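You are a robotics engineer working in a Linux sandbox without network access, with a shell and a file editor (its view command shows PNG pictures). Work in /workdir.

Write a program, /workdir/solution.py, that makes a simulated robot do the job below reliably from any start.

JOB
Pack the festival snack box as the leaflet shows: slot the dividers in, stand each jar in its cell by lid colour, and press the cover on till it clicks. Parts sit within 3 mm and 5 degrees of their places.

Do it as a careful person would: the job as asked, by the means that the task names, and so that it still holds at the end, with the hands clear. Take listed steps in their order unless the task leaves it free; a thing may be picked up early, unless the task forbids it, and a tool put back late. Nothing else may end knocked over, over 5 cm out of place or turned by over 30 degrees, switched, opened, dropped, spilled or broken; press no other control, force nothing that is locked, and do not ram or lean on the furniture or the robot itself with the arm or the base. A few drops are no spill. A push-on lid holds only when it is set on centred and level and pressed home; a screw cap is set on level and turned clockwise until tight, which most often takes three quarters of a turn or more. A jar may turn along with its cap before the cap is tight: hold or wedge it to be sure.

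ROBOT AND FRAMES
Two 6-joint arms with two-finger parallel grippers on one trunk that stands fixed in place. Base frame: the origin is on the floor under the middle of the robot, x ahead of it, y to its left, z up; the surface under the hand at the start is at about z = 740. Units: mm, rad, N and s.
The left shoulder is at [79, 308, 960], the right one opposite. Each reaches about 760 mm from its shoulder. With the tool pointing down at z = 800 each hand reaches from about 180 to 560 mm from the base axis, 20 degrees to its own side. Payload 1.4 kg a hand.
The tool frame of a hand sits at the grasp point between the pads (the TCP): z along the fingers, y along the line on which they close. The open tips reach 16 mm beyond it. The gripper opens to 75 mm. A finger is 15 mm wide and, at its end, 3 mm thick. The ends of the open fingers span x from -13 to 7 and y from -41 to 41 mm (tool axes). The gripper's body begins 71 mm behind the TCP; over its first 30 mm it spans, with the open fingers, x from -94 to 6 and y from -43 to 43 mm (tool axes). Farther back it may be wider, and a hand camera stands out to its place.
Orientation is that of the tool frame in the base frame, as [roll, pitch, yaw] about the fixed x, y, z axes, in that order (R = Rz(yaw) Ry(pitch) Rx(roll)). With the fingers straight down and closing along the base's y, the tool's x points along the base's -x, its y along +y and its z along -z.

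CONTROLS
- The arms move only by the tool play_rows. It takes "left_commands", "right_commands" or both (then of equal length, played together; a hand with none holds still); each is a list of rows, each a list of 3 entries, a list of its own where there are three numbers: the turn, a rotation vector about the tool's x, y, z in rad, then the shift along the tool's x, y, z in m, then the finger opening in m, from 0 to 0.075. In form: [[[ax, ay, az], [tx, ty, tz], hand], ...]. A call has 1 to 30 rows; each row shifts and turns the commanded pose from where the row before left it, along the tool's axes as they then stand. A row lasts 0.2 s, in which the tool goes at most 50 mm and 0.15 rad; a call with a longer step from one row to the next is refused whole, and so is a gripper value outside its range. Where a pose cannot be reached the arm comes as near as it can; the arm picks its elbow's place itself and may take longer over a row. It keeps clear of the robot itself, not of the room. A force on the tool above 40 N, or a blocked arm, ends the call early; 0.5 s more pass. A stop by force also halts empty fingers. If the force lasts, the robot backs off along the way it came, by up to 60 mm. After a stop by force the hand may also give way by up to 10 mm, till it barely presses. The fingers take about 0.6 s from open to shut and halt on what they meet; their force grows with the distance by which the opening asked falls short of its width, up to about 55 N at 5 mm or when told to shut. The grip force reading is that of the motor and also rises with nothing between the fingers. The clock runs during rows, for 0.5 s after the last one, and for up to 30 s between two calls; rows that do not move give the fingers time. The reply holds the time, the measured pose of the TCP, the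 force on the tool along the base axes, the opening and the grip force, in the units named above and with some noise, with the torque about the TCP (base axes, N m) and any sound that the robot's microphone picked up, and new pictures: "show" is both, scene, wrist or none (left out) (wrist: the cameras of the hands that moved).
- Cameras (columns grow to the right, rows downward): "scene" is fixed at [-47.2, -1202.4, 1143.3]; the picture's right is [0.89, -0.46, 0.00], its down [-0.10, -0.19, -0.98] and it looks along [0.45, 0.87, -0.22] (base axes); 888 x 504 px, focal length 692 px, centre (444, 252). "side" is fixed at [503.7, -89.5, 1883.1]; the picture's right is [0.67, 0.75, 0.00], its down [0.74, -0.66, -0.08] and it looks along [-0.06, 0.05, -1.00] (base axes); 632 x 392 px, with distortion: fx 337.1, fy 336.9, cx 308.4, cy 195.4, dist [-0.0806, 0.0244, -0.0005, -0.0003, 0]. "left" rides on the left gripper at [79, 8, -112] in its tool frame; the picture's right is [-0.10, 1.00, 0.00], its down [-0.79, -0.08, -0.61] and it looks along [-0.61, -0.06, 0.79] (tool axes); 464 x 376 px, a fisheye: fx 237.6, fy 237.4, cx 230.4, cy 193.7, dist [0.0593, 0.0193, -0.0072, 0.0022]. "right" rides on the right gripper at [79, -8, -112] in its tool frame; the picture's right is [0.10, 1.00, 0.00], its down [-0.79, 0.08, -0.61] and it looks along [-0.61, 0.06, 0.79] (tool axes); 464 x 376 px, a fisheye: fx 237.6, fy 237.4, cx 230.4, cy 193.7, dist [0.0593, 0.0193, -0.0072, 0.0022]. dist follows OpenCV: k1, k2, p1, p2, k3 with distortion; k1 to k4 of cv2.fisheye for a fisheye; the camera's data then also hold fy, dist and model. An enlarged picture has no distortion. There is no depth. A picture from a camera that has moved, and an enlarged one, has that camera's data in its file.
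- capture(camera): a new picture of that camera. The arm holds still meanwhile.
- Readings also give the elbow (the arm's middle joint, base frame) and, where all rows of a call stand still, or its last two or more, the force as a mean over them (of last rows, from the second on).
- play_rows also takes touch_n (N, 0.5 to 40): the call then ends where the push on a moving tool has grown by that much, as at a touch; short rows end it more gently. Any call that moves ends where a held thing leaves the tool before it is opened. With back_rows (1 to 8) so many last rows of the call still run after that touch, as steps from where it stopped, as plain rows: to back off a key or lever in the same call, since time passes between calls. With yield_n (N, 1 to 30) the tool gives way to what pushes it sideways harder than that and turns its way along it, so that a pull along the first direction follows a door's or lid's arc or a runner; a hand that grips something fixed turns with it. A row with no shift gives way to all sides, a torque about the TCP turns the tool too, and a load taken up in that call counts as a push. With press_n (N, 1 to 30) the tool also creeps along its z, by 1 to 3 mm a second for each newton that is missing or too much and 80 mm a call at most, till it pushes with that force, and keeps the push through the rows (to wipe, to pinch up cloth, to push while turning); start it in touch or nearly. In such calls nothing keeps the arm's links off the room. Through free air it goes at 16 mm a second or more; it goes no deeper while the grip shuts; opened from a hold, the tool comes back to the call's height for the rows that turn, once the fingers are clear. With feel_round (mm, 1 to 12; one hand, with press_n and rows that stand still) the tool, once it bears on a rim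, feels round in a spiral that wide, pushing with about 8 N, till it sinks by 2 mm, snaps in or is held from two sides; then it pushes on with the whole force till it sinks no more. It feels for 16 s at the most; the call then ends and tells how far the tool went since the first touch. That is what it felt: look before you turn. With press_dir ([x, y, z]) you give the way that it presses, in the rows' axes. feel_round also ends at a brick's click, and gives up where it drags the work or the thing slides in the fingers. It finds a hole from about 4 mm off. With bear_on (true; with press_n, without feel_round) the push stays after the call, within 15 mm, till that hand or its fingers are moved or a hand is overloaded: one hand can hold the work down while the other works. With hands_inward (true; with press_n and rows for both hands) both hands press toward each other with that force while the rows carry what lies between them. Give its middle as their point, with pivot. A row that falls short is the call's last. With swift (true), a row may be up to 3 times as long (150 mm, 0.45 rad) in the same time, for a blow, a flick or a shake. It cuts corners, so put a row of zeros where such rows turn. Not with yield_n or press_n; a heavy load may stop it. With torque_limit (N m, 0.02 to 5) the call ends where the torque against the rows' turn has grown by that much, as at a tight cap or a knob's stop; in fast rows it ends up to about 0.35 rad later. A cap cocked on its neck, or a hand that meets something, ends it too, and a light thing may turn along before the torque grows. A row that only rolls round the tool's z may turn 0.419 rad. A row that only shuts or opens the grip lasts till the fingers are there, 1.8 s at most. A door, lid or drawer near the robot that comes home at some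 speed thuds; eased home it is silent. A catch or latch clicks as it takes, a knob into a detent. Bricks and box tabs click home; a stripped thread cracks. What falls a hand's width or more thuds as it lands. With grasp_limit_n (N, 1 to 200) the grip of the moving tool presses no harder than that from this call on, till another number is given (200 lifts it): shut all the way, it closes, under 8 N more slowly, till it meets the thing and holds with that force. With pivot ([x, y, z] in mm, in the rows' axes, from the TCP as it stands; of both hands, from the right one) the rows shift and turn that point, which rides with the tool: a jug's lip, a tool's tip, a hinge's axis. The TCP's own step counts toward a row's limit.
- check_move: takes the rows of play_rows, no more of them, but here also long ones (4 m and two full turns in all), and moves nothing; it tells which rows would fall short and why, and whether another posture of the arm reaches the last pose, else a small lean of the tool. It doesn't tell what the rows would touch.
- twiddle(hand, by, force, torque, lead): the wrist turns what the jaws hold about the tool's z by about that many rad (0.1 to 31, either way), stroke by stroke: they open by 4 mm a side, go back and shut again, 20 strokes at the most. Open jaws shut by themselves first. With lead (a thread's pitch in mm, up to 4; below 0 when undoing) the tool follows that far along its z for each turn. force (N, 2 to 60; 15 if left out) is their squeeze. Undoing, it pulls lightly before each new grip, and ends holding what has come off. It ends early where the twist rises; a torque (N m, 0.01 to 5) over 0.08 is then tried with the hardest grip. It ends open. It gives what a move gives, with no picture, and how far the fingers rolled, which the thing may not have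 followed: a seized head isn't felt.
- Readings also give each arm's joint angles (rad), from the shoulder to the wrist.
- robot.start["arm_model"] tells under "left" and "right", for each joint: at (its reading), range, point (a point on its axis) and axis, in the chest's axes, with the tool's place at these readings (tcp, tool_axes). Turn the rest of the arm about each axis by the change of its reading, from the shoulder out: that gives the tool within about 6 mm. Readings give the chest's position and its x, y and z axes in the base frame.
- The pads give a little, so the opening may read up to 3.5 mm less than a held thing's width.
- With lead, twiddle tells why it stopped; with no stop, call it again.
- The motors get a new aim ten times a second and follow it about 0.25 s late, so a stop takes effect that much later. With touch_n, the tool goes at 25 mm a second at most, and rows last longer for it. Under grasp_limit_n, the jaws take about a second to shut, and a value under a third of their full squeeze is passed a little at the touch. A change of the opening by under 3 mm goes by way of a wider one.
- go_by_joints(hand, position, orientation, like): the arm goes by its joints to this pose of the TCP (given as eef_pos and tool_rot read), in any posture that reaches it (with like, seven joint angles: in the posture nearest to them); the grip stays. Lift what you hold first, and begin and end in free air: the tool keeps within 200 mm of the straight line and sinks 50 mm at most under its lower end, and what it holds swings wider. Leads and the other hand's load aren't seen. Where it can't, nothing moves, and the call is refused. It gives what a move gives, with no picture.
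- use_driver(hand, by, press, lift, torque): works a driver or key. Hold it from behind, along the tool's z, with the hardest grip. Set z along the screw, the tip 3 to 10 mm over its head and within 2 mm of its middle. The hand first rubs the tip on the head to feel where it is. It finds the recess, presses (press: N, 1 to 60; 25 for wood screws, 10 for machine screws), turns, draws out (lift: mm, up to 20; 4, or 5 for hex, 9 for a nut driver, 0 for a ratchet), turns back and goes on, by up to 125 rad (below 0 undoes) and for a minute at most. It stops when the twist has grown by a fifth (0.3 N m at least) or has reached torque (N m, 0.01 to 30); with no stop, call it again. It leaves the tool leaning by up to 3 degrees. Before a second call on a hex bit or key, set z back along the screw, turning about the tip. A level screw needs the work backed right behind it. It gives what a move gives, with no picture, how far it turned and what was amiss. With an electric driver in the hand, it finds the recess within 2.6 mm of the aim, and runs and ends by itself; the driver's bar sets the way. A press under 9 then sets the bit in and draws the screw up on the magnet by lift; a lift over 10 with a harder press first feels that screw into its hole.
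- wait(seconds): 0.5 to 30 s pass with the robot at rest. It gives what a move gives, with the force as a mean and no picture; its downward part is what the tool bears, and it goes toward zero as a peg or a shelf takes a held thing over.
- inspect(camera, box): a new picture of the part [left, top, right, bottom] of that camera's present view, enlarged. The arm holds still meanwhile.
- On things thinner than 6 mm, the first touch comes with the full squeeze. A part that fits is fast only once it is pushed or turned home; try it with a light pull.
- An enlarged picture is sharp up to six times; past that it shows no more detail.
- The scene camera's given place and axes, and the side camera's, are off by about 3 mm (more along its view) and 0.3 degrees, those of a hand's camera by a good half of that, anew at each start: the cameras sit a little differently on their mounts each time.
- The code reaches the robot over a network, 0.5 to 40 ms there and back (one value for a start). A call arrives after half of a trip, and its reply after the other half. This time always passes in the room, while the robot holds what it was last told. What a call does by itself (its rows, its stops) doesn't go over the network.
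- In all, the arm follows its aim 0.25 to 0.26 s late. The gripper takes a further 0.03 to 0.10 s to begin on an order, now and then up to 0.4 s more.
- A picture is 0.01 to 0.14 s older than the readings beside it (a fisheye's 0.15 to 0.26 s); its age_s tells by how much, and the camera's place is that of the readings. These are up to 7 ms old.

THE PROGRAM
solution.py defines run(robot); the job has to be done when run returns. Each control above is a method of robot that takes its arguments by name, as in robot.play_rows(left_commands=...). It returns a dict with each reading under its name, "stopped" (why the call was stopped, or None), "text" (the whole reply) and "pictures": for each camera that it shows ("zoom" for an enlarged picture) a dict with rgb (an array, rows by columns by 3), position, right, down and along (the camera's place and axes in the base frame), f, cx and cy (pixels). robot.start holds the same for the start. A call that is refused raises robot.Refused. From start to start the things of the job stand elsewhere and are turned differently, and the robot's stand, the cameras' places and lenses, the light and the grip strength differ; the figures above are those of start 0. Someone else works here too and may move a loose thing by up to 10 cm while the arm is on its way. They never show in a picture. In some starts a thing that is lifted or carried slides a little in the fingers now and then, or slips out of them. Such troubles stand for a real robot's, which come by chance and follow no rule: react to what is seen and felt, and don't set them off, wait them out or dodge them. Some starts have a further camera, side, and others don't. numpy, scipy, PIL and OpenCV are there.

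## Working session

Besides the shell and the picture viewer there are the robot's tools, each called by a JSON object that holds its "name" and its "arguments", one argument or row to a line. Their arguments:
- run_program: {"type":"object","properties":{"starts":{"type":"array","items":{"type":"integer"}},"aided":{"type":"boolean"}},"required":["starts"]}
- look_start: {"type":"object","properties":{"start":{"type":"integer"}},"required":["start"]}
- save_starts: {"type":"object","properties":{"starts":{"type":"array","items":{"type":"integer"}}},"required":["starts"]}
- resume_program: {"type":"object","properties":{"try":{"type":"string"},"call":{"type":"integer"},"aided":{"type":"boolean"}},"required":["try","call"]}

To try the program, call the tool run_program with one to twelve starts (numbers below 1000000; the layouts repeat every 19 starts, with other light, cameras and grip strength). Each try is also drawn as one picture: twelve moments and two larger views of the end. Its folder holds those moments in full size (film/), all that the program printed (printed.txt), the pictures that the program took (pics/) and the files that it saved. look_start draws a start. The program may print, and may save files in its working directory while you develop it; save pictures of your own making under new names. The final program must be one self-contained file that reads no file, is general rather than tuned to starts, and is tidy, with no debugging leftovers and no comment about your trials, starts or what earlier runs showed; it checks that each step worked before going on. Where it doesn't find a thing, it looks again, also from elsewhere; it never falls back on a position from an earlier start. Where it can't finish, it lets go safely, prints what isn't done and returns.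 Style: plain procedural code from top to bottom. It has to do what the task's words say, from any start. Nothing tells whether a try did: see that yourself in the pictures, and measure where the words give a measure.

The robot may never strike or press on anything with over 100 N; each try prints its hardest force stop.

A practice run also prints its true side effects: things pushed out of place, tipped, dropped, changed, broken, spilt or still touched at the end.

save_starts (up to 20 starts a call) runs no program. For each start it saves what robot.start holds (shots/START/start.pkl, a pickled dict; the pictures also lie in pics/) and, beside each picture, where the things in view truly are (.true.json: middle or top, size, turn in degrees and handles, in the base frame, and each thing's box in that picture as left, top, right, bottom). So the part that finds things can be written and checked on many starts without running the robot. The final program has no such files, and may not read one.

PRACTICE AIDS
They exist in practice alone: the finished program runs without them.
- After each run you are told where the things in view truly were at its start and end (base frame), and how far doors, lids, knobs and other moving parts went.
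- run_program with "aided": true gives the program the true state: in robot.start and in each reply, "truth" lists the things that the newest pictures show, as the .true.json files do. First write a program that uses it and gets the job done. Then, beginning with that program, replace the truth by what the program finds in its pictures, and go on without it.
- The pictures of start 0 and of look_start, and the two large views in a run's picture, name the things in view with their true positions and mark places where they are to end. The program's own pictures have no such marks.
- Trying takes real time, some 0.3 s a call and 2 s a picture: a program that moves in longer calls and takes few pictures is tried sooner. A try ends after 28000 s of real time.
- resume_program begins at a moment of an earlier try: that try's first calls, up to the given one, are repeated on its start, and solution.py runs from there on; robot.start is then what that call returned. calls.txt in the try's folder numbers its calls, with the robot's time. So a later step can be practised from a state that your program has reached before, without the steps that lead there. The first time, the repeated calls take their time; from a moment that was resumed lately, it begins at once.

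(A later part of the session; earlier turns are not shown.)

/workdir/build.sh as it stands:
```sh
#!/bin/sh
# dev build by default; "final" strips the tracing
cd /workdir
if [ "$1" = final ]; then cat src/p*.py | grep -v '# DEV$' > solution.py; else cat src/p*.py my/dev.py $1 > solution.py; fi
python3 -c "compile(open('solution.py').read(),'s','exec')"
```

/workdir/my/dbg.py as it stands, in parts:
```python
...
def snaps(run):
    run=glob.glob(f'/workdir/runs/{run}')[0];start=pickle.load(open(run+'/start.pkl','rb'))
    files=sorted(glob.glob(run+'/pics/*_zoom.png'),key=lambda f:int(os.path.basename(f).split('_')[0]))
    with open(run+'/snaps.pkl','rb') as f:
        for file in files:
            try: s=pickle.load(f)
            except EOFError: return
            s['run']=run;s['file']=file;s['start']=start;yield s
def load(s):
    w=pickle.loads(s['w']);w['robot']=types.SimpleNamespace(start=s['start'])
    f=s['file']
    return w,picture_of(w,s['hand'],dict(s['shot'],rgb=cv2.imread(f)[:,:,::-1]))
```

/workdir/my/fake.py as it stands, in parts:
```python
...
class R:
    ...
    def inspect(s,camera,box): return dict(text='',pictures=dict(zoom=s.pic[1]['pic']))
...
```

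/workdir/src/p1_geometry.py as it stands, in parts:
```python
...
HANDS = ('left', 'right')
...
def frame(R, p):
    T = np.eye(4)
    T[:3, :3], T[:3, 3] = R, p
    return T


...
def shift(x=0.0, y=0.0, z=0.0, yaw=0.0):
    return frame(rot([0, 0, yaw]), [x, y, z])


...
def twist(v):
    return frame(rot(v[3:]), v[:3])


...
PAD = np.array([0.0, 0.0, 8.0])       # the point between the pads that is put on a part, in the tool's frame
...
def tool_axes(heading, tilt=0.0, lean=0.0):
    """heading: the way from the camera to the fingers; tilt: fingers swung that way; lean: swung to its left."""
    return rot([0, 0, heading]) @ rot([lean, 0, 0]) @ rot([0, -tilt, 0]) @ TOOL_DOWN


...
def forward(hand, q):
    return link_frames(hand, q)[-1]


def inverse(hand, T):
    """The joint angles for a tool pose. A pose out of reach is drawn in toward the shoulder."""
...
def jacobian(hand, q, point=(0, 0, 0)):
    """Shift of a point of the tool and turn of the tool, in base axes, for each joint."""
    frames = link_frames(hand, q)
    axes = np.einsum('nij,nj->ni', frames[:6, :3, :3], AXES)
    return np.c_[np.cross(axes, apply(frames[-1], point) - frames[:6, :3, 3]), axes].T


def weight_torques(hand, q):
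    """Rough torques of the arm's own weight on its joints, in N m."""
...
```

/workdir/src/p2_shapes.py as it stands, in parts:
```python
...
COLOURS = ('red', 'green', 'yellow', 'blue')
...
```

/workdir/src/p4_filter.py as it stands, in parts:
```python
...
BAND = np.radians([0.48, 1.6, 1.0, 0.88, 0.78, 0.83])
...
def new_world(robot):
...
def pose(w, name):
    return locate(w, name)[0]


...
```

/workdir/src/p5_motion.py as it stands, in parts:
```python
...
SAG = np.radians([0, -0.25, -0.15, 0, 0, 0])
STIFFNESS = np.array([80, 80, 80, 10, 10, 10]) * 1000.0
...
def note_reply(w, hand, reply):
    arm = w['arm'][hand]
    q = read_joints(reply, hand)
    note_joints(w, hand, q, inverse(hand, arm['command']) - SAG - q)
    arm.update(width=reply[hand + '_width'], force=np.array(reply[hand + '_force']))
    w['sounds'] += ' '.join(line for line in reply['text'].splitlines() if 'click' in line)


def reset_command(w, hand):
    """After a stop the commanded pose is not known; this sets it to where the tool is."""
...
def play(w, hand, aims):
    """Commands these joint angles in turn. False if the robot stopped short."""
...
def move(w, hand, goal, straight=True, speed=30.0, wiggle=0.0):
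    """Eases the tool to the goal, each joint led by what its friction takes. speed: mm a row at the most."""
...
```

```bash
cd /workdir && grep -n "==== PACK" runs/011_start3/trace.txt | cut -c1-80 | head -20; awk '$1>=236 && $1<=345' runs/011_start3/trace.txt | sed -E 's/ (long1|cover1|short[0-9])!:[^ ]*//g' | cut -c1-200
```

```text
45:37 ==== PACK long [29.  0.] box [464.1  -4.3] -0.98
96:93 ==== PACK long [-29.   0.] box [464.8  -4.3] -0.98
105:98 ==== PACK short [  0. -58.] box [464.8  -4.3] -0.97
148:149 ==== PACK short [0. 0.] box [464.6  -4.5] -0.96
195:202 ==== PACK short [ 0. 58.] box [464.9  -4.6] -1.02
232:236 ==== PACK blue [58. 87.] box [465.   -4.6] -1.07
276:290 ==== PACK yellow [58. 29.] box [465.   -4.4] -1.13
317:338 ==== PACK green [ 58. -29.] box [465.   -4.4] -1.12
347:367 ==== PACK red [ 58. -87.] box [465.   -4.4] -1.09
383:400 ==== PACK green [ 0. 87.] box [465.   -4.3] -1.11
414:434 ==== PACK red [ 0. 29.] box [464.9  -4.4] -1.11
447:467 ==== PACK red [  0. -29.] box [464.9  -4.4] -1.1
478:500 ==== PACK green [  0. -87.] box [464.9  -4.5] -1.03
507:527 ==== PACK red [-58.  87.] box [464.9  -4.5] -1.04
542:558 ==== PACK green [-58.  29.] box [464.9  -4.5] -1.02
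577:613 ==== PACK yellow [-58. -29.] box [464.9  -4.5] -1.02
608:650 ==== PACK blue [-58. -87.] box [464.9  -4.5] -1.01
642:702 ==== PACK cover [0. 0.] box [464.9  -4.5] -1.01
236 look l box:0.72/302 | at [465.9  53.2 766.6] tilt[0.1 0.2] off[ 0.  -0.1 -3.4] true[466.0, 58.0, 770.0]
236 PACK FAILED
236 ==== PACK blue [58. 87.] box [465.   -4.6] -1.07
236 == TAKE blue 1 right [ 401. -331.  803.] tilt 34 heading 45 t 408.3
237 move l [466.  54. 897.] err [ 2.8 -0.6  1. ] [-0.5 -0.8  0.1] F [-4.  2. -0.] w 18.4
238 move l [190. 500. 980.] err [ 1.8  1.5 -0.5] [ 0.4 -0.5 -0.1] F [2. 2. 1.] w 18.4
239 move r [ 401. -331.  897.] err [-4.2 -0.4 -5.6] [-0.1  1.3 -0.6] F [0. 1. 1.] w 74.5
240 move r [ 401. -331.  873.] err [-3.7  1.1 -4.2] [ 0.1  1.2 -0. ] F [ 0. -0.  1.] w 74.5
241 look r box:0.75/154 yellow1:1.00/18/z5 blue1:0.89/38 green2!:0.80/10 | at [ 404.  -327.8  778. ] tilt[0. 0.] true[412.0, -325.0, 778.0]
242 move r [ 401. -331.  829.] err [-2.8 -0.4 -2.8] [ 0.1  0.9 -0.2] F [ 0.  1. -0.] w 57.6
243 settle r True 1 [3.2 3. ] [1.2 1.1]
244 look r box:0.81/115 yellow1!:0.90/10 blue1:0.92/39 | at [ 404.  -327.8  778. ] tilt[0. 0.] true[412.0, -325.0, 778.0]
245 move r [ 401. -331.  803.] err [-2.9  1.  -3.1] [0.4 0.7 0.2] F [ 0. -0.  1.] w 57.6
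246 settle r True 1 [3.3 3.3] [1.1 0.5]
247 look r box:0.70/77 blue1:0.89/38 | at [ 404.  -327.8  778. ] tilt[0. 0.] true[412.0, -325.0, 778.0]
248 gap 0.0 42.1 55.3 moved [ 0.1 -0.7 -0.1]
249 look r box:0.77/75 blue1:1.00/20 short2:0.70/20/z5 | at [ 402.8 -326.6  778.1] tilt[-0.1  0.2] true[410.0, -324.0, 778.0] pad[-0.6  0.9 44.2]
250 move r [ 400. -329.  843.] err [0.5 0.5 2.1] [ 0.  -0.1  0.1] F [ 0.  0. -2.] w 42.1
251 look r box:0.82/123 blue1:0.91/22 yellow1!:0.90/10 | at [ 405.  -326.8  820.4] tilt[-0.3  0.6] true[411.0, -324.0, 821.0] pad[-0.7  1.  44.2]
252 move r [ 403. -329.  897.] err [1.3 0.7 3.1] [-0.2 -0.6  0.2] F [ 0. -0. -2.] w 42.1
253 move r [522.  79. 897.] err [ 0.5 -0.3 -0.6] [-0.4  0.3  0.2] F [-4. -4. -1.] w 42.1
254 move r [522.  79. 847.] err [ -4.5  -5.1 -17.5] [-1.5  1.7 -0.1] F [ 1.  1. -0.] w 42.1
255 look r box:0.73/176 short2:0.93/42/z5 blue1:0.95/22 | at [519.6  76.2 805.7] tilt[ 1.7 -1.6] off[-5.7 -5.8 23.7] true[520.0, 82.0, 803.0] pad[-0.5  0.9 44.5]
256 move r [522.  79. 847.] err [ -3.7  -2.  -10.7] [-0.7  1.1  0.1] F [-0. -1. -2.] w 42.1
257 move r [522.  79. 847.] err [-1.9 -1.7 -5.5] [-0.6  0.7 -0. ] F [ 0.  0. -2.] w 42.1
258 move r [522.  79. 847.] err [-5.1 -2.8 -8.8] [-1.   1.3  0. ] F [ 0. -1. -2.] w 42.1
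259 move r [522.  79. 847.] err [ 0.7  0.2 -0.7] [-0.   0.1 -0.1] F [-1. -0. -2.] w 42.1
259 settle r True 4 [ 8.2 17.2] [0.7 0.8]
260 look r box:0.80/183 blue1:0.95/22 | at [525.1  82.  819.7] tilt[ 0.1 -0.2] off[ 0.4  0.7 37.7] true[526.0, 87.0, 819.0] pad[-0.6  1.  44.6]
261 move r [522.  79. 810.] err [-4.  -1.1 -1. ] [-0.5  0.6  0.1] F [-2. -2.  5.] w 42.1
262 look r box:0.81/162 blue1:0.95/22 | at [521.1  78.3 782.3] tilt[ 0.7 -0.7] off[-3.8 -3.3  0.3] true[521.0, 84.0, 782.0] pad[-0.6  0.9 44.6]
263 move r [522.  79. 810.] err [ 2.7 -0.5  3.8] [ 0.2 -0.3 -0. ] F [-1. -0. -1.] w 42.1
267 settle r False 5 [5.  3.1] [3.3 5.6]
268 look r box:0.87/141 blue1:1.00/22 | at [525.6  82.9 790. ] tilt[-0.4  0.1] off[1.1 1.8 8. ] true[526.0, 88.0, 790.0] pad[-0.7  1.  44.7]
269 move r [522.  79. 810.] err [0.1 0.4 3.1] [-0.  0.  0.] F [-0. -0.  1.] w 42.1
273 settle r False 5 [2.1 5.1] [2.4 3.8]
274 look r box:0.86/140 blue1:1.00/22 | at [524.4  79.7 788.5] tilt[ 0.4 -0.7] off[-0.5 -1.7  6.5] true[525.0, 85.0, 789.0] pad[-0.6  0.9 44.7]
279 settle r False 5 [1.8 3.9] [2.8 0.9]
280 look r box:0.88/151 blue1:0.95/22 | at [522.9  79.2 783.9] tilt[ 0.2 -0.8] off[-2.1 -2.2  1.9] true[523.0, 85.0, 784.0] pad[-0.6  0.9 44.8]
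284 settle r True 4 [3.1 1.5] [0.7 1.8]
285 look r box:0.89/155 blue1:0.95/22 | at [524.9  80.7 786.2] tilt[ 0.1 -0.4] off[ 0.2 -0.7  4.2] true[525.0, 86.0, 786.0] pad[-0.6  0.9 44.8]
286 move r [522.  79. 806.] err [ 0.1 -1.3  2.5] [-0.3  0.4 -0.1] F [0. 0. 1.] w 42.1
287 look r box:0.85/157 blue1:1.00/22 | at [524.7  79.4 783.9] tilt[ 0.3 -0.4] off[-0.  -2.1  1.9] true[525.0, 85.0, 784.0] pad[-0.6  0.9 44.8]
288 gap 52.0 51.8 0.1 moved [ 0.4  0.6 -1. ]
289 move r [523.  78. 853.] err [ 2.1 -0.  -2.8] [ 0.2  0.  -0. ] F [-1.  0. -1.] w 51.8
290 look r box:0.84/172 blue1:0.97/39 | at [524.1  79.1 782. ] tilt[0. 0.] off[-0.5 -2.2  0. ] true[525.0, 85.0, 782.0]
290 ==== PACK yellow [58. 29.] box [465.   -4.4] -1.13
290 == TAKE yellow 2 right [ 537. -178.  804.] tilt 29 heading 15 t 515.3
291 move r [524.  79. 897.] err [3.1 3.  4.9] [ 0.8 -1.   0.1] F [-6. -3. -1.] w 74.9
292 move r [ 537. -178.  897.] err [ 1.5 -1.  -1.6] [-0.   0.6 -0.2] F [3. 1. 0.] w 74.9
293 move r [ 537. -178.  874.] err [-1.3  1.1 -2.2] [-0.   0.8 -0. ] F [0. 0. 2.] w 74.9
294 look r box:0.62/156 yellow2:1.00/36 | at [ 540.4 -176.5  778. ] tilt[0. 0.] true[546.0, -171.0, 778.0]
295 move r [ 537. -178.  830.] err [-1.6  0.6 -0.9] [-0.1  0.7 -0. ] F [-0.  0.  1.] w 58.0
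296 look r box:0.76/131 yellow2:1.00/38 short1:0.76/17/z3 | at [ 540.3 -176.5  778. ] tilt[0. 0.] true[546.0, -171.0, 778.0]
297 move r [ 537. -178.  804.] err [-0.2  0.8 -1.3] [ 0.1  0.7 -0.1] F [-0. -0.  2.] w 58.0
298 look r box:0.78/109 yellow2:0.97/38 | at [ 540.3 -176.6  778. ] tilt[0. 0.] true[546.0, -171.0, 778.0]
299 gap 0.0 42.1 55.4 moved [ 1.1 -0.2  0.2]
300 look r box:0.81/115 yellow2:1.00/21 red4:0.97/29/z3 | at [ 540.4 -176.3  778.2] tilt[ 0.3 -0. ] true[546.0, -170.0, 778.0] pad[ 0.2  0.4 43. ]
301 move r [ 537. -177.  842.] err [ 0.7 -0.5 -4.1] [-0.2  0.2  0.2] F [ 0.  1. -3.] w 42.1
302 look r box:0.64/140 yellow2:1.00/21 | at [ 540.9 -176.1  813.1] tilt[ 0.5 -0.2] true[545.0, -171.0, 814.0] pad[ 0.2  0.4 42.9]
303 move r [ 538. -177.  897.] err [ 1.8  1.3 -1.6] [ 0.1 -0.5  0. ] F [ 0.  0. -3.] w 42.1
304 move r [521.  21. 897.] err [0.3 0.9 1.2] [0.3 0.6 0.3] F [-4. -3. -2.] w 42.1
305 move r [521.  21. 846.] err [ -2.5  -3.2 -10.1] [-0.7  1.4 -0.1] F [-0.  0. -0.] w 42.1
306 look r box:0.83/180 yellow2:1.00/21 | at [519.4  19.9 810.3] tilt[ 0.  -1.7] off[-4.9 -3.9 28.3] true[523.0, 27.0, 811.0] pad[ 0.2  0.3 42.9]
307 move r [521.  21. 846.] err [ 1.9  1.6 -2.7] [0.  0.2 0.1] F [ 1.  0. -2.] w 42.1
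307 settle r True 1 [ 6.3 12.3] [2.4 2.8]
308 look r box:0.73/186/z3 short3:0.43/44/z4 yellow2:0.95/21 short2:0.86/37/z4 | at [527.2  25.4 819.9] tilt[-0.1  0.2] off[ 3.7  2.  37.9] true[529.0, 31.0, 820.0] pad[ 0.3  0.3 43. ]
310 move r [521.  21. 846.] err [-0.2 -0.3 -3.3] [-0.1  0.5  0. ] F [-1. -1. -1.] w 42.1
310 settle r True 2 [4.2 2.2] [0.8 3.5]
311 look r box:0.76/156 yellow2:0.95/21 | at [522.6  23.2 817.6] tilt[-0.2 -0.6] off[-1.3 -0.4 35.6] true[525.0, 29.0, 819.0] pad[ 0.3  0.2 43. ]
312 settle r True 1 [1.4 4.7] [1.7 2.9]
313 look r box:0.66/182 short3:0.46/41/z3 yellow2:0.86/21 | at [523.   22.6 820. ] tilt[-0.1 -0.5] off[-0.8 -1.  38. ] true[525.0, 28.0, 820.0] pad[ 0.3  0.2 42.9]
314 move r [521.  21. 809.] err [-2.1 -0.7  0.3] [-0.2  0.8 -0. ] F [-0. -1.  0.] w 42.1
315 look r box:0.80/177 yellow2:0.95/21 blue1!:0.75/12 | at [521.5  21.4 785.2] tilt[-0.1 -0.9] off[-2.5 -2.2  3.2] true[524.0, 27.0, 785.0] pad[ 0.2  0.2 42.9]
320 settle r False 5 [3.3 0.6] [1.8 2.6]
321 look r box:0.77/162 yellow2:0.95/20 blue1!:0.67/12 | at [523.5  22.4 782.7] tilt[-0.1 -0.4] off[-0.3 -1.1  0.7] true[525.0, 28.0, 783.0] pad[ 0.3  0.1 42.9]
322 settle r True 1 [1.2 2.4] [0.7 0.1]
323 look r box:0.73/166/z4 yellow2:0.90/21 blue1!:0.67/12 | at [522.4  22.1 782.8] tilt[-0.2 -0.4] off[-1.4 -1.4  0.8] true[525.0, 28.0, 785.0] pad[ 0.3  0.1 42.9]
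328 settle r False 5 [2.  2.4] [2.9 1.6]
329 look r box:0.80/161 yellow2:0.85/20 blue1!:0.67/12 | at [523.3  21.6 784.2] tilt[-0.1  0.1] off[-0.3 -1.8  2.2] true[525.0, 27.0, 784.0] pad[ 0.3  0.  42.9]
332 settle r True 3 [1.9 0.9] [0.7 0.8]
333 look r box:0.80/170 yellow2:0.95/21 blue1!:0.69/13 | at [524.2  22.9 784.8] tilt[-0.1  0.3] off[ 0.7 -0.4  2.8] true[526.0, 28.0, 785.0] pad[ 0.3  0.1 42.9]
334 move r [521.  21. 805.] err [3.  0.4 2. ] [ 0.3 -0.5 -0. ] F [-3. -4.  0.] w 42.1
335 look r box:0.65/168/z4 short3:0.55/38/z3 yellow2:0.95/20 | at [524.7  23.3 781.5] tilt[-0.1  0.1] off[ 1.1 -0.1 -0.5] true[528.0, 29.0, 782.0] pad[ 0.3  0.1 43. ]
336 gap 52.0 52.2 0.1 moved [1.5 1.  1.7]
337 move r [524.  21. 852.] err [ 2.8  1.4 -0.6] [ 0.  -0.1 -0.1] F [-1. -1. -2.] w 52.2
338 look r box:0.79/164 short3:0.54/35/z5 yellow2:0.97/36 short2:0.89/37/z3 | at [525.8  24.  782. ] tilt[0. 0.] off[2.2 0.5 0. ] true[527.0, 29.0, 782.0]
338 ==== PACK green [ 58. -29.] box [465.   -4.4] -1.12
338 == TAKE green 4 right [ 436. -196.  804.] tilt 23 heading 15 t 600.5
339 move r [527.  24. 897.] err [2.3 1.3 4.7] [ 0.6 -1.1 -0. ] F [-4. -4. -0.] w 74.9
340 move r [ 436. -196.  897.] err [-2.4 -1.4  0. ] [-0.2 -0.2 -0. ] F [ 3.  1. -0.] w 74.9
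341 move r [ 436. -196.  874.] err [-2.1 -0.9 -2.7] [-0.1  0.3 -0.4] F [ 0. -0.  1.] w 74.9
342 look r box:0.69/126 green4:0.92/36 | at [ 439.2 -195.5  778. ] tilt[0. 0.] true[445.0, -192.0, 778.0]
343 move r [ 436. -196.  830.] err [-1.2 -1.2 -2.7] [-0.2  0.4 -0.4] F [-0.  1.  1.] w 58.0
344 look r box:0.85/84 green1!:0.54/13 red1!:0.64/11 green4:0.92/38 short3:0.62/29/z3 | at [ 439.3 -195.5  778. ] tilt[0. 0.] true[445.0, -192.0, 778.0]
345 move r [ 436. -196.  804.] err [-1.2 -0.5 -2.8] [-0.2  0.5 -0.3] F [0. 1. 2.] w 58.0
```

```bash
cd /workdir && cat > my/l1.py <<'E'
exec(open('/workdir/my/dbg.py').read())
rows=[]
for run in ('011_start3','011_start12'):
    tr=[l.split() for l in open(f'/workdir/runs/{run}/trace.txt')]
    mv={int(l[0]):l[2] for l in tr if l[1]=='move'}
    for s in snaps(run):
        if s['n']-1 in mv:
            w=pickle.loads(s['w']);h='left' if mv[s['n']-1]=='l' else 'right';a=w['arm'][h]
            kind=w['kind'].get(a['holds'])
            z=pose(w,h)[2,3]
            if kind and z<815: continue
            rows.append((run,s['n'],h,kind,a['q'],np.degrees(a['lead']+SAG),weight_torques(h,a['q']),jacobian(h,a['q'],PAD)[2],a['force']))
pickle.dump(rows,open('/workdir/my/leads.pkl','wb'))
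for j in range(6):
  for run in ('011_start3','011_start12'):
    for h in HANDS:
      for load_ in (0,1):
        L=np.array([r[5][j] for r in rows if r[0]==run and r[2]==h and (r[3] in COLOURS)==load_ and r[3]!='cover'])
        if len(L)>5: print('J',j+1,run,h,load_,len(L),'neg',np.percentile(L[L<-.3],[10,30,50,70,90]) if (L<-.3).sum()>2 else '-','pos',np.percentile(L[L>.3],[10,30,50,70,90]) if (L>.3).sum()>2 else '-')
E
python3 my/l1.py
```

```text
J 1 011_start3 left 0 23 neg [-0.77 -0.55 -0.4  -0.36 -0.32] pos [0.34 0.35 0.36 0.43 0.5 ]
J 1 011_start3 right 0 54 neg [-0.53 -0.47 -0.45 -0.41 -0.37] pos [0.36 0.4  0.49 0.54 0.64]
J 1 011_start3 right 1 32 neg [-0.37 -0.34 -0.32 -0.31 -0.3 ] pos -
J 1 011_start12 left 0 44 neg [-0.5  -0.42 -0.4  -0.37 -0.36] pos [0.33 0.35 0.4  0.41 0.44]
J 1 011_start12 left 1 18 neg [-0.64 -0.59 -0.45 -0.43 -0.42] pos -
J 1 011_start12 right 0 36 neg [-0.62 -0.54 -0.48 -0.4  -0.34] pos [0.31 0.36 0.44 0.48 0.57]
J 1 011_start12 right 1 27 neg [-0.39 -0.38 -0.36 -0.33 -0.32] pos -
J 2 011_start3 left 0 23 neg [-2.16 -1.83 -1.37 -1.34 -0.87] pos [0.57 0.76 0.88 1.17 1.34]
J 2 011_start3 right 0 54 neg [-2.36 -2.17 -1.76 -1.59 -1.31] pos [0.76 0.87 1.05 1.18 1.29]
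J 2 011_start3 right 1 32 neg [-2.49 -2.24 -2.04 -1.71 -1.46] pos [0.88 1.   1.25 1.39 1.6 ]
J 2 011_start12 left 0 44 neg [-2.9  -2.24 -2.   -1.48 -1.14] pos [0.5  0.99 1.26 1.5  1.67]
J 2 011_start12 left 1 18 neg [-2.7  -2.5  -2.3  -1.89 -1.12] pos [0.89 1.01 1.12 1.26 1.43]
J 2 011_start12 right 0 36 neg [-2.67 -2.18 -1.9  -1.7  -0.68] pos [0.45 0.77 0.84 1.09 1.56]
J 2 011_start12 right 1 27 neg [-3.18 -2.52 -2.44 -2.22 -1.68] pos [0.64 0.88 1.   1.21 1.69]
J 3 011_start3 left 0 23 neg [-1.92 -1.81 -1.57 -1.08 -0.93] pos [0.54 0.92 1.12 1.21 1.36]
J 3 011_start3 right 0 54 neg [-1.76 -1.35 -1.1  -0.99 -0.43] pos [0.36 0.52 0.75 1.06 1.52]
J 3 011_start3 right 1 32 neg [-1.51 -1.34 -1.02 -0.91 -0.58] pos [0.5  0.62 0.71 0.84 1.02]
J 3 011_start12 left 0 44 neg [-2.05 -1.74 -1.35 -1.15 -0.92] pos [0.61 1.05 1.17 1.66 2.34]
J 3 011_start12 left 1 18 neg [-1.07 -0.86 -0.81 -0.45 -0.41] pos [1.   1.15 1.31 1.33 1.36]
J 3 011_start12 right 0 36 neg [-1.86 -1.63 -1.45 -1.25 -0.94] pos [0.81 1.03 1.55 1.92 2.17]
J 3 011_start12 right 1 27 neg [-1.39 -0.83 -0.7  -0.66 -0.39] pos [1.22 1.29 1.43 2.   2.44]
J 4 011_start3 left 0 23 neg [-1.55 -1.25 -1.07 -0.9  -0.63] pos [0.56 0.88 1.13 1.33 1.63]
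J 4 011_start3 right 0 54 neg [-1.44 -1.07 -0.9  -0.63 -0.37] pos [0.45 0.78 0.98 1.34 1.48]
J 4 011_start3 right 1 32 neg [-1.19 -1.02 -0.93 -0.79 -0.47] pos [0.53 0.86 0.93 1.26 1.49]
J 4 011_start12 left 0 44 neg [-2.28 -1.72 -1.29 -0.81 -0.64] pos [0.58 0.88 1.02 1.22 1.55]
J 4 011_start12 left 1 18 neg [-2.02 -1.71 -1.41 -1.24 -0.79] pos [0.48 0.49 0.5  0.56 0.61]
J 4 011_start12 right 0 36 neg [-2.09 -1.58 -1.4  -1.18 -0.8 ] pos [0.54 0.64 0.83 1.19 1.44]
J 4 011_start12 right 1 27 neg [-2.58 -2.06 -1.41 -1.29 -1.12] pos [0.61 0.68 0.77 0.83 0.89]
J 5 011_start3 left 0 23 neg [-0.6  -0.55 -0.43 -0.42 -0.4 ] pos [0.38 0.46 0.52 0.74 0.98]
J 5 011_start3 right 0 54 neg [-0.92 -0.69 -0.66 -0.57 -0.41] pos [0.34 0.38 0.46 0.53 0.8 ]
J 5 011_start3 right 1 32 neg [-0.99 -0.82 -0.79 -0.66 -0.45] pos [0.31 0.32 0.33 0.35 0.62]
J 5 011_start12 left 0 44 neg [-0.8  -0.76 -0.53 -0.5  -0.4 ] pos [0.41 0.49 0.56 0.73 0.84]
J 5 011_start12 left 1 18 neg [-0.8  -0.55 -0.35 -0.34 -0.33] pos [0.49 0.59 0.71 0.75 1.17]
J 5 011_start12 right 0 36 neg [-1.   -0.76 -0.64 -0.53 -0.37] pos [0.4  0.41 0.46 0.5  0.65]
J 5 011_start12 right 1 27 neg [-1.   -0.79 -0.71 -0.61 -0.59] pos [0.33 0.33 0.36 0.44 0.77]
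J 6 011_start3 left 0 23 neg [-0.98 -0.8  -0.72 -0.54 -0.39] pos [0.5  0.73 0.81 0.86 0.94]
J 6 011_start3 right 0 54 neg [-0.86 -0.7  -0.64 -0.48 -0.46] pos [0.36 0.56 0.67 0.85 0.91]
J 6 011_start3 right 1 32 neg [-0.82 -0.71 -0.51 -0.45 -0.39] pos [0.66 0.92 0.93 0.96 1.02]
J 6 011_start12 left 0 44 neg [-0.99 -0.79 -0.66 -0.56 -0.4 ] pos [0.32 0.42 0.53 0.58 0.63]
J 6 011_start12 left 1 18 neg [-0.85 -0.78 -0.73 -0.6  -0.48] pos [0.35 0.38 0.4  0.42 0.49]
J 6 011_start12 right 0 36 neg [-1.05 -0.92 -0.8  -0.65 -0.51] pos [0.46 0.55 0.58 0.67 0.81]
J 6 011_start12 right 1 27 neg [-0.92 -0.85 -0.79 -0.59 -0.46] pos [0.37 0.4  0.44 0.46 0.48]
```

```bash
cd /workdir && cat > my/l2.py <<'E'
exec(open('/workdir/my/dbg.py').read())
from scipy.optimize import least_squares
rows=pickle.load(open('/workdir/my/leads.pkl','rb'))
for run in ('011_start3','011_start12'):
  for h in HANDS:
    R=[r for r in rows if r[0]==run and r[2]==h and r[3]!='cover']
    q=np.array([r[4] for r in R]);L=np.array([r[5] for r in R]);W=np.array([r[6] for r in R]);Jz=np.array([r[7] for r in R]);jar=np.array([r[3] in COLOURS for r in R])
    n=np.array([r[1] for r in R])
    C=[forward(h,a+np.radians(b)) for a,b in zip(q,L)]
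    def leads(p): 
        return np.degrees(np.array([inverse(h,shift(450,0,800)@twist(p[:6]*[1,1,1,.003,.003,.003]+(k/500-1)*p[17:23]*[1,1,1,.003,.003,.003])@shift(-450,0,-800)@c) for c,k in zip(C,n)])-q)
    def res(p):
        l=leads(p);band=p[6:12]+np.c_[0*n,p[12]*(W[:,1]-10),0*n,0*n,0*n,0*n]
        m=np.sign(L)*band+np.r_[0,p[13:16],0,0]+jar[:,None]*np.degrees(Jz/STIFFNESS)*p[16]
        return np.r_[((l-m)*(np.abs(L)>.3)).ravel(),p[:6]*.02,p[17:]*.02,p[16]*.01]
    p0=np.r_[np.zeros(6),np.degrees(BAND),np.zeros(11)]
    r0=res(p0)[:L.size].reshape(-1,6)
    s=least_squares(res,p0,loss='soft_l1',f_scale=.2);p=s.x
    r=res(p)[:L.size].reshape(-1,6)
    print(run,h,len(R),'off',p[:6],'drift',p[17:],'\n  band',p[6:12],'load',p[12].round(3),'bias',p[13:16],'N',p[16].round(2),'rms0',r0.std(0),'rms',r.std(0))
    if run=='011_start12' and h=='right':
        for a,b,c,d,e in list(zip(n,np.degrees(q),leads(p),R,W))[:70:2]: print(a,b.round(),c,d[3],d[8],e[1:4])
E
python3 my/l2.py
```

```text
011_start3 left 23 off [ 2.57 -0.69  1.56 -2.05 -2.    0.97] drift [ 1.73 -0.6   0.54 -1.58 -0.54  1.13] 
  band [0.43 1.33 1.26 1.1  0.53 0.73] load 0.063 bias [-0.35 -0.11 -0.29] N 0.0 rms0 [0.13 0.58 0.54 0.46 0.23 0.22] rms [0.13 0.42 0.46 0.38 0.09 0.24]
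011_start3 right 86 off [ 0.88  0.53 -0.95  1.27 -0.2  -0.62] drift [ 1.16  0.45  0.81  1.62 -1.13 -1.17] 
  band [0.43 1.43 0.91 0.93 0.58 0.66] load 0.088 bias [-0.13 -0.06 -0.17] N 0.38 rms0 [0.08 0.42 0.39 0.37 0.23 0.22] rms [0.07 0.27 0.36 0.31 0.16 0.16]
011_start12 left 62 off [-0.07 -0.1   0.83 -0.15  1.21  1.06] drift [-0.56  0.16 -0.38  0.11  2.12  0.51] 
  band [0.42 1.33 1.21 1.13 0.59 0.56] load 0.103 bias [-0.37 -0.21  0.04] N 0.01 rms0 [0.06 0.55 0.6  0.59 0.22 0.24] rms [0.04 0.49 0.49 0.5  0.17 0.15]
011_start12 right 63 off [ 0.35  0.48 -1.05  0.29 -0.02  1.22] drift [ 0.65 -0.52  0.46  0.08 -0.08 -0.07] 
  band [0.4  1.28 1.24 1.18 0.57 0.65] load 0.127 bias [-0.2   0.01 -0.36] N 0.27 rms0 [0.09 0.61 0.62 0.55 0.23 0.22] rms [0.06 0.35 0.45 0.42 0.19 0.17]
16 [ 38.  46. -42. -22.  -0.  -1.] [ 0.43  1.81 -1.36 -1.01 -0.71 -0.77] None [-3.1 -3.  -1.1] [12.98  5.89  0.41]
23 [ 34.  59. -46. -32.  14.  32.] [ 0.58 -1.97  1.15 -1.39 -0.66  0.91] None [ 6.2  4.3 -0.5] [14.35  6.01  0.46]
28 [ -2.  25. -12. -15.  -1.  -5.] [-0.52 -1.86  2.01 -1.51 -0.23  0.35] None [3.3 1.  0.7] [9.75 5.57 0.02]
32 [ 16.  43. -37. -21.  -0.  -5.] [ 0.18 -1.38 -0.02 -0.76 -0.47 -0.53] None [5.  0.9 0.3] [12.53  5.86  0.37]
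131 [ 34. -16.  48. -79.   0.  -6.] [ 0.35 -0.63  1.01 -1.48 -0.17 -0.62] None [1.3 0.  0.7] [3.59 6.3  1.02]
227 [ 43.   7.  19. -67.   1.  -6.] [ 0.28  1.04  1.09 -1.72 -0.17 -0.42] None [0.2 0.  1. ] [7.53 6.3  0.89]
312 [ 12.  52. -18. -75.  23.  20.] [-0.14  1.85  0.83 -1.54  0.98  0.8 ] None [-0.1  0.1  1. ] [13.81  6.11  0.89]
323 [ 37.  57. -31. -71.  -5. -10.] [-0.32  2.04  0.04 -1.61 -0.57 -0.67] yellow [-0.2  0.2  0.9] [14.62  6.41  0.98]
333 [ 38.  57. -32. -72.  -5. -10.] [ 0.27 -2.12 -0.71 -0.12  0.54  0.1 ] yellow [-0.1 -0.7 -1.9] [14.67  6.44  1.  ]
343 [ 37.  57. -31. -72.  -4. -10.] [ 0.31  0.6  -1.78  0.49 -1.01  0.29] yellow [-3.4 -3.5 -0.7] [14.62  6.42  1.  ]
468 [ 11.  47. -26. -50.   2.  -1.] [-0.33  1.13  1.55 -2.15 -0.89  0.59] None [-1.5  0.1  0.3] [13.33  6.17  0.66]
481 [ 11.  49. -22. -55.   2.  -1.] [ 0.3  -2.2  -1.02  0.23  0.02  0.07] red [-1.3  0.7 -2.4] [13.42  6.08  0.67]
491 [ 25.  61. -46. -43.  11.  12.] [ 0.22 -2.12  1.12 -1.29 -0.01 -0.28] red [ 0.   0.2 -1.9] [14.73  6.21  0.66]
502 [ 25.  61. -47. -42.  11.  12.] [ 0.29 -2.33  2.06 -1.95 -0.5  -0.01] red [ 1.   0.4 -1.1] [14.75  6.19  0.64]
656 [  1.  53. -36. -46.  -1.  -5.] [-0.46  0.53  0.81 -1.72 -0.42  0.65] None [ 0.6 -0.3 -0.4] [13.99  6.21  0.67]
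662 [  1.  56. -27. -59.  -1.  -5.] [-0.12 -1.68  1.19 -1.82  0.72 -0.55] None [ 5.2  0.  -0.4] [14.15  6.02  0.67]
670 [ 34.  53. -31. -50.   5.   5.] [-0.32  1.1   1.78 -2.65 -0.67 -0.66] red [ 0.3 -0.2  0. ] [13.93  6.13  0.64]
714 [ -7.  55. -42. -37.   3.   3.] [ 0.37 -2.79  2.57 -2.02  0.76  0.31] None [ 6.5 -1.6  1.3] [14.09  6.1   0.55]
723 [ -8.  55. -35. -43.   2.   3.] [ 0.09 -1.83 -1.61  0.87 -0.05  0.21] green [ 0.1  0.2 -1.8] [14.07  6.05  0.54]
731 [ 29.  50. -28. -46.   6.  10.] [ 0.14 -1.68 -0.64 -1.29  1.07 -0.27] green [ 0.   0.3 -1.4] [13.55  6.02  0.54]
771 [  0.  -6.  47. -60. -30. -59.] [-0.28  0.7   1.81 -2.47  0.65  0.52] None [0.8 0.8 1.6] [4.33 5.34 0.42]
780 [  0.  -3.  51. -67. -30. -59.] [-0.05 -0.79 -0.55 -0.4  -0.01  0.11] red [-0.5 -0.7 -2.6] [4.48 5.05 0.44]
789 [ 48.  57. -29. -63.  -2.  -7.] [ 0.12  1.72  1.25 -2.27 -0.77 -0.67] red [-0.3 -0.2  0.7] [14.33  6.16  0.78]
827 [ -3.  25.   9. -55. -10. -29.] [ 0.38  0.84  1.68 -1.72  0.53 -0.33] None [-0.1 -1.2  1.4] [9.78 5.7  0.49]
843 [ 44.  58. -41. -39.   0.  -3.] [-0.38  0.06  0.03 -1.42 -0.91 -0.6 ] green [ 2.2  2.8 -0.3] [14.34  6.04  0.5 ]
874 [ 44.  58. -42. -38.   1.  -2.] [-0.29 -1.79 -2.12  1.46  0.6   0.64] None [ 0.5  0.3 -1.9] [14.34  6.09  0.54]
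880 [ -1.  19.  29. -65.  -0.  -4.] [-0.28  1.18  1.17 -1.61 -0.95 -0.28] None [ 0.5 -0.4  0.7] [8.15 5.02 0.4 ]
894 [ 39.  53. -33. -37.   2.   2.] [-0.44  1.21  0.61 -1.26 -0.49 -0.94] yellow [0.1 0.5 1.6] [13.74  5.91  0.39]
907 [ 38.  52. -33. -37.   3.   2.] [-0.26 -1.65 -1.75  1.09  0.26  0.33] None [ 0.1  0.2 -1.2] [13.68  5.94  0.42]
913 [  4.  39.  -4. -41.   0.   7.] [-0.35  1.29  1.35 -1.23 -0.52 -0.12] None [0.2 0.6 1.4] [11.5   5.33  0.15]
927 [ 34.  58. -42. -22.   1.   7.] [-0.31  1.5   0.92 -0.94 -0.58 -0.23] blue [-0.9  0.7  0.6] [13.94  5.7   0.16]
964 [ 39.  -3.  27. -66.   1.  -5.] [ 0.64 -0.41  0.42 -1.14 -0.34 -1.03] None [2.1 0.6 0.2] [5.91 6.37 0.92]
```

```bash
cd /workdir && cat > my/x1.py <<'E'

def run(robot):
    w=new_world(robot);log=[];t=time.time
    def rec(tag,hand,t0,rows=0):
        a=w['arm'][hand];log.append((tag,hand,a['q'].copy(),inverse(hand,a['command']),t()-t0,rows))
    def waits(hand,n=3):
        for i in range(n):
            t0=t();note_reply(w,hand,robot.wait(seconds=.5));rec('wait',hand,t0)
    hand='right'
    waits(hand,1)
    t0=t();reset_command(w,hand);rec('reset',hand,t0);waits(hand,1)
    for T in (frame(tool_axes(0,.2),[380,-300,900]),frame(tool_axes(.3,.6),[600,-150,900])):
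        t0=t();move(w,hand,T,straight=False);rec('far',hand,t0);waits(hand)
        for dz,speed in ((-45,30),(0,30),(-45,12),(0,12)):
            t0=t();move(w,hand,shift(z=dz)@T,speed=speed);rec(f'dz{dz} v{speed}',hand,t0);waits(hand)
        for j in range(6):
            for s in (1,-1):
                q=w['arm'][hand]['q'].copy();q[j]+=s*.06
                t0=t();play(w,hand,[q]);rec(f'step{j+1} {s}',hand,t0,1);waits(hand,2)
    for n in (1,10,30):
        t0=t();play(w,hand,[w['arm'][hand]['q']]*n);rec('still',hand,t0,n)
    for half in (150,60,150):
        t0=t();r=robot.inspect(camera=hand,box=[230-half,0,230+half,2*half]);rec('inspect',hand,t0,r['pictures']['zoom']['rgb'].shape)
    print(list(r),r['pictures']['zoom'].get('age_s'))
    t0=t();r=robot.capture(camera=hand);rec('capture',hand,t0)
    pickle.dump(log,open('log.pkl','wb'))
E
./build.sh my/x1.py
```

```text
(no output)
```

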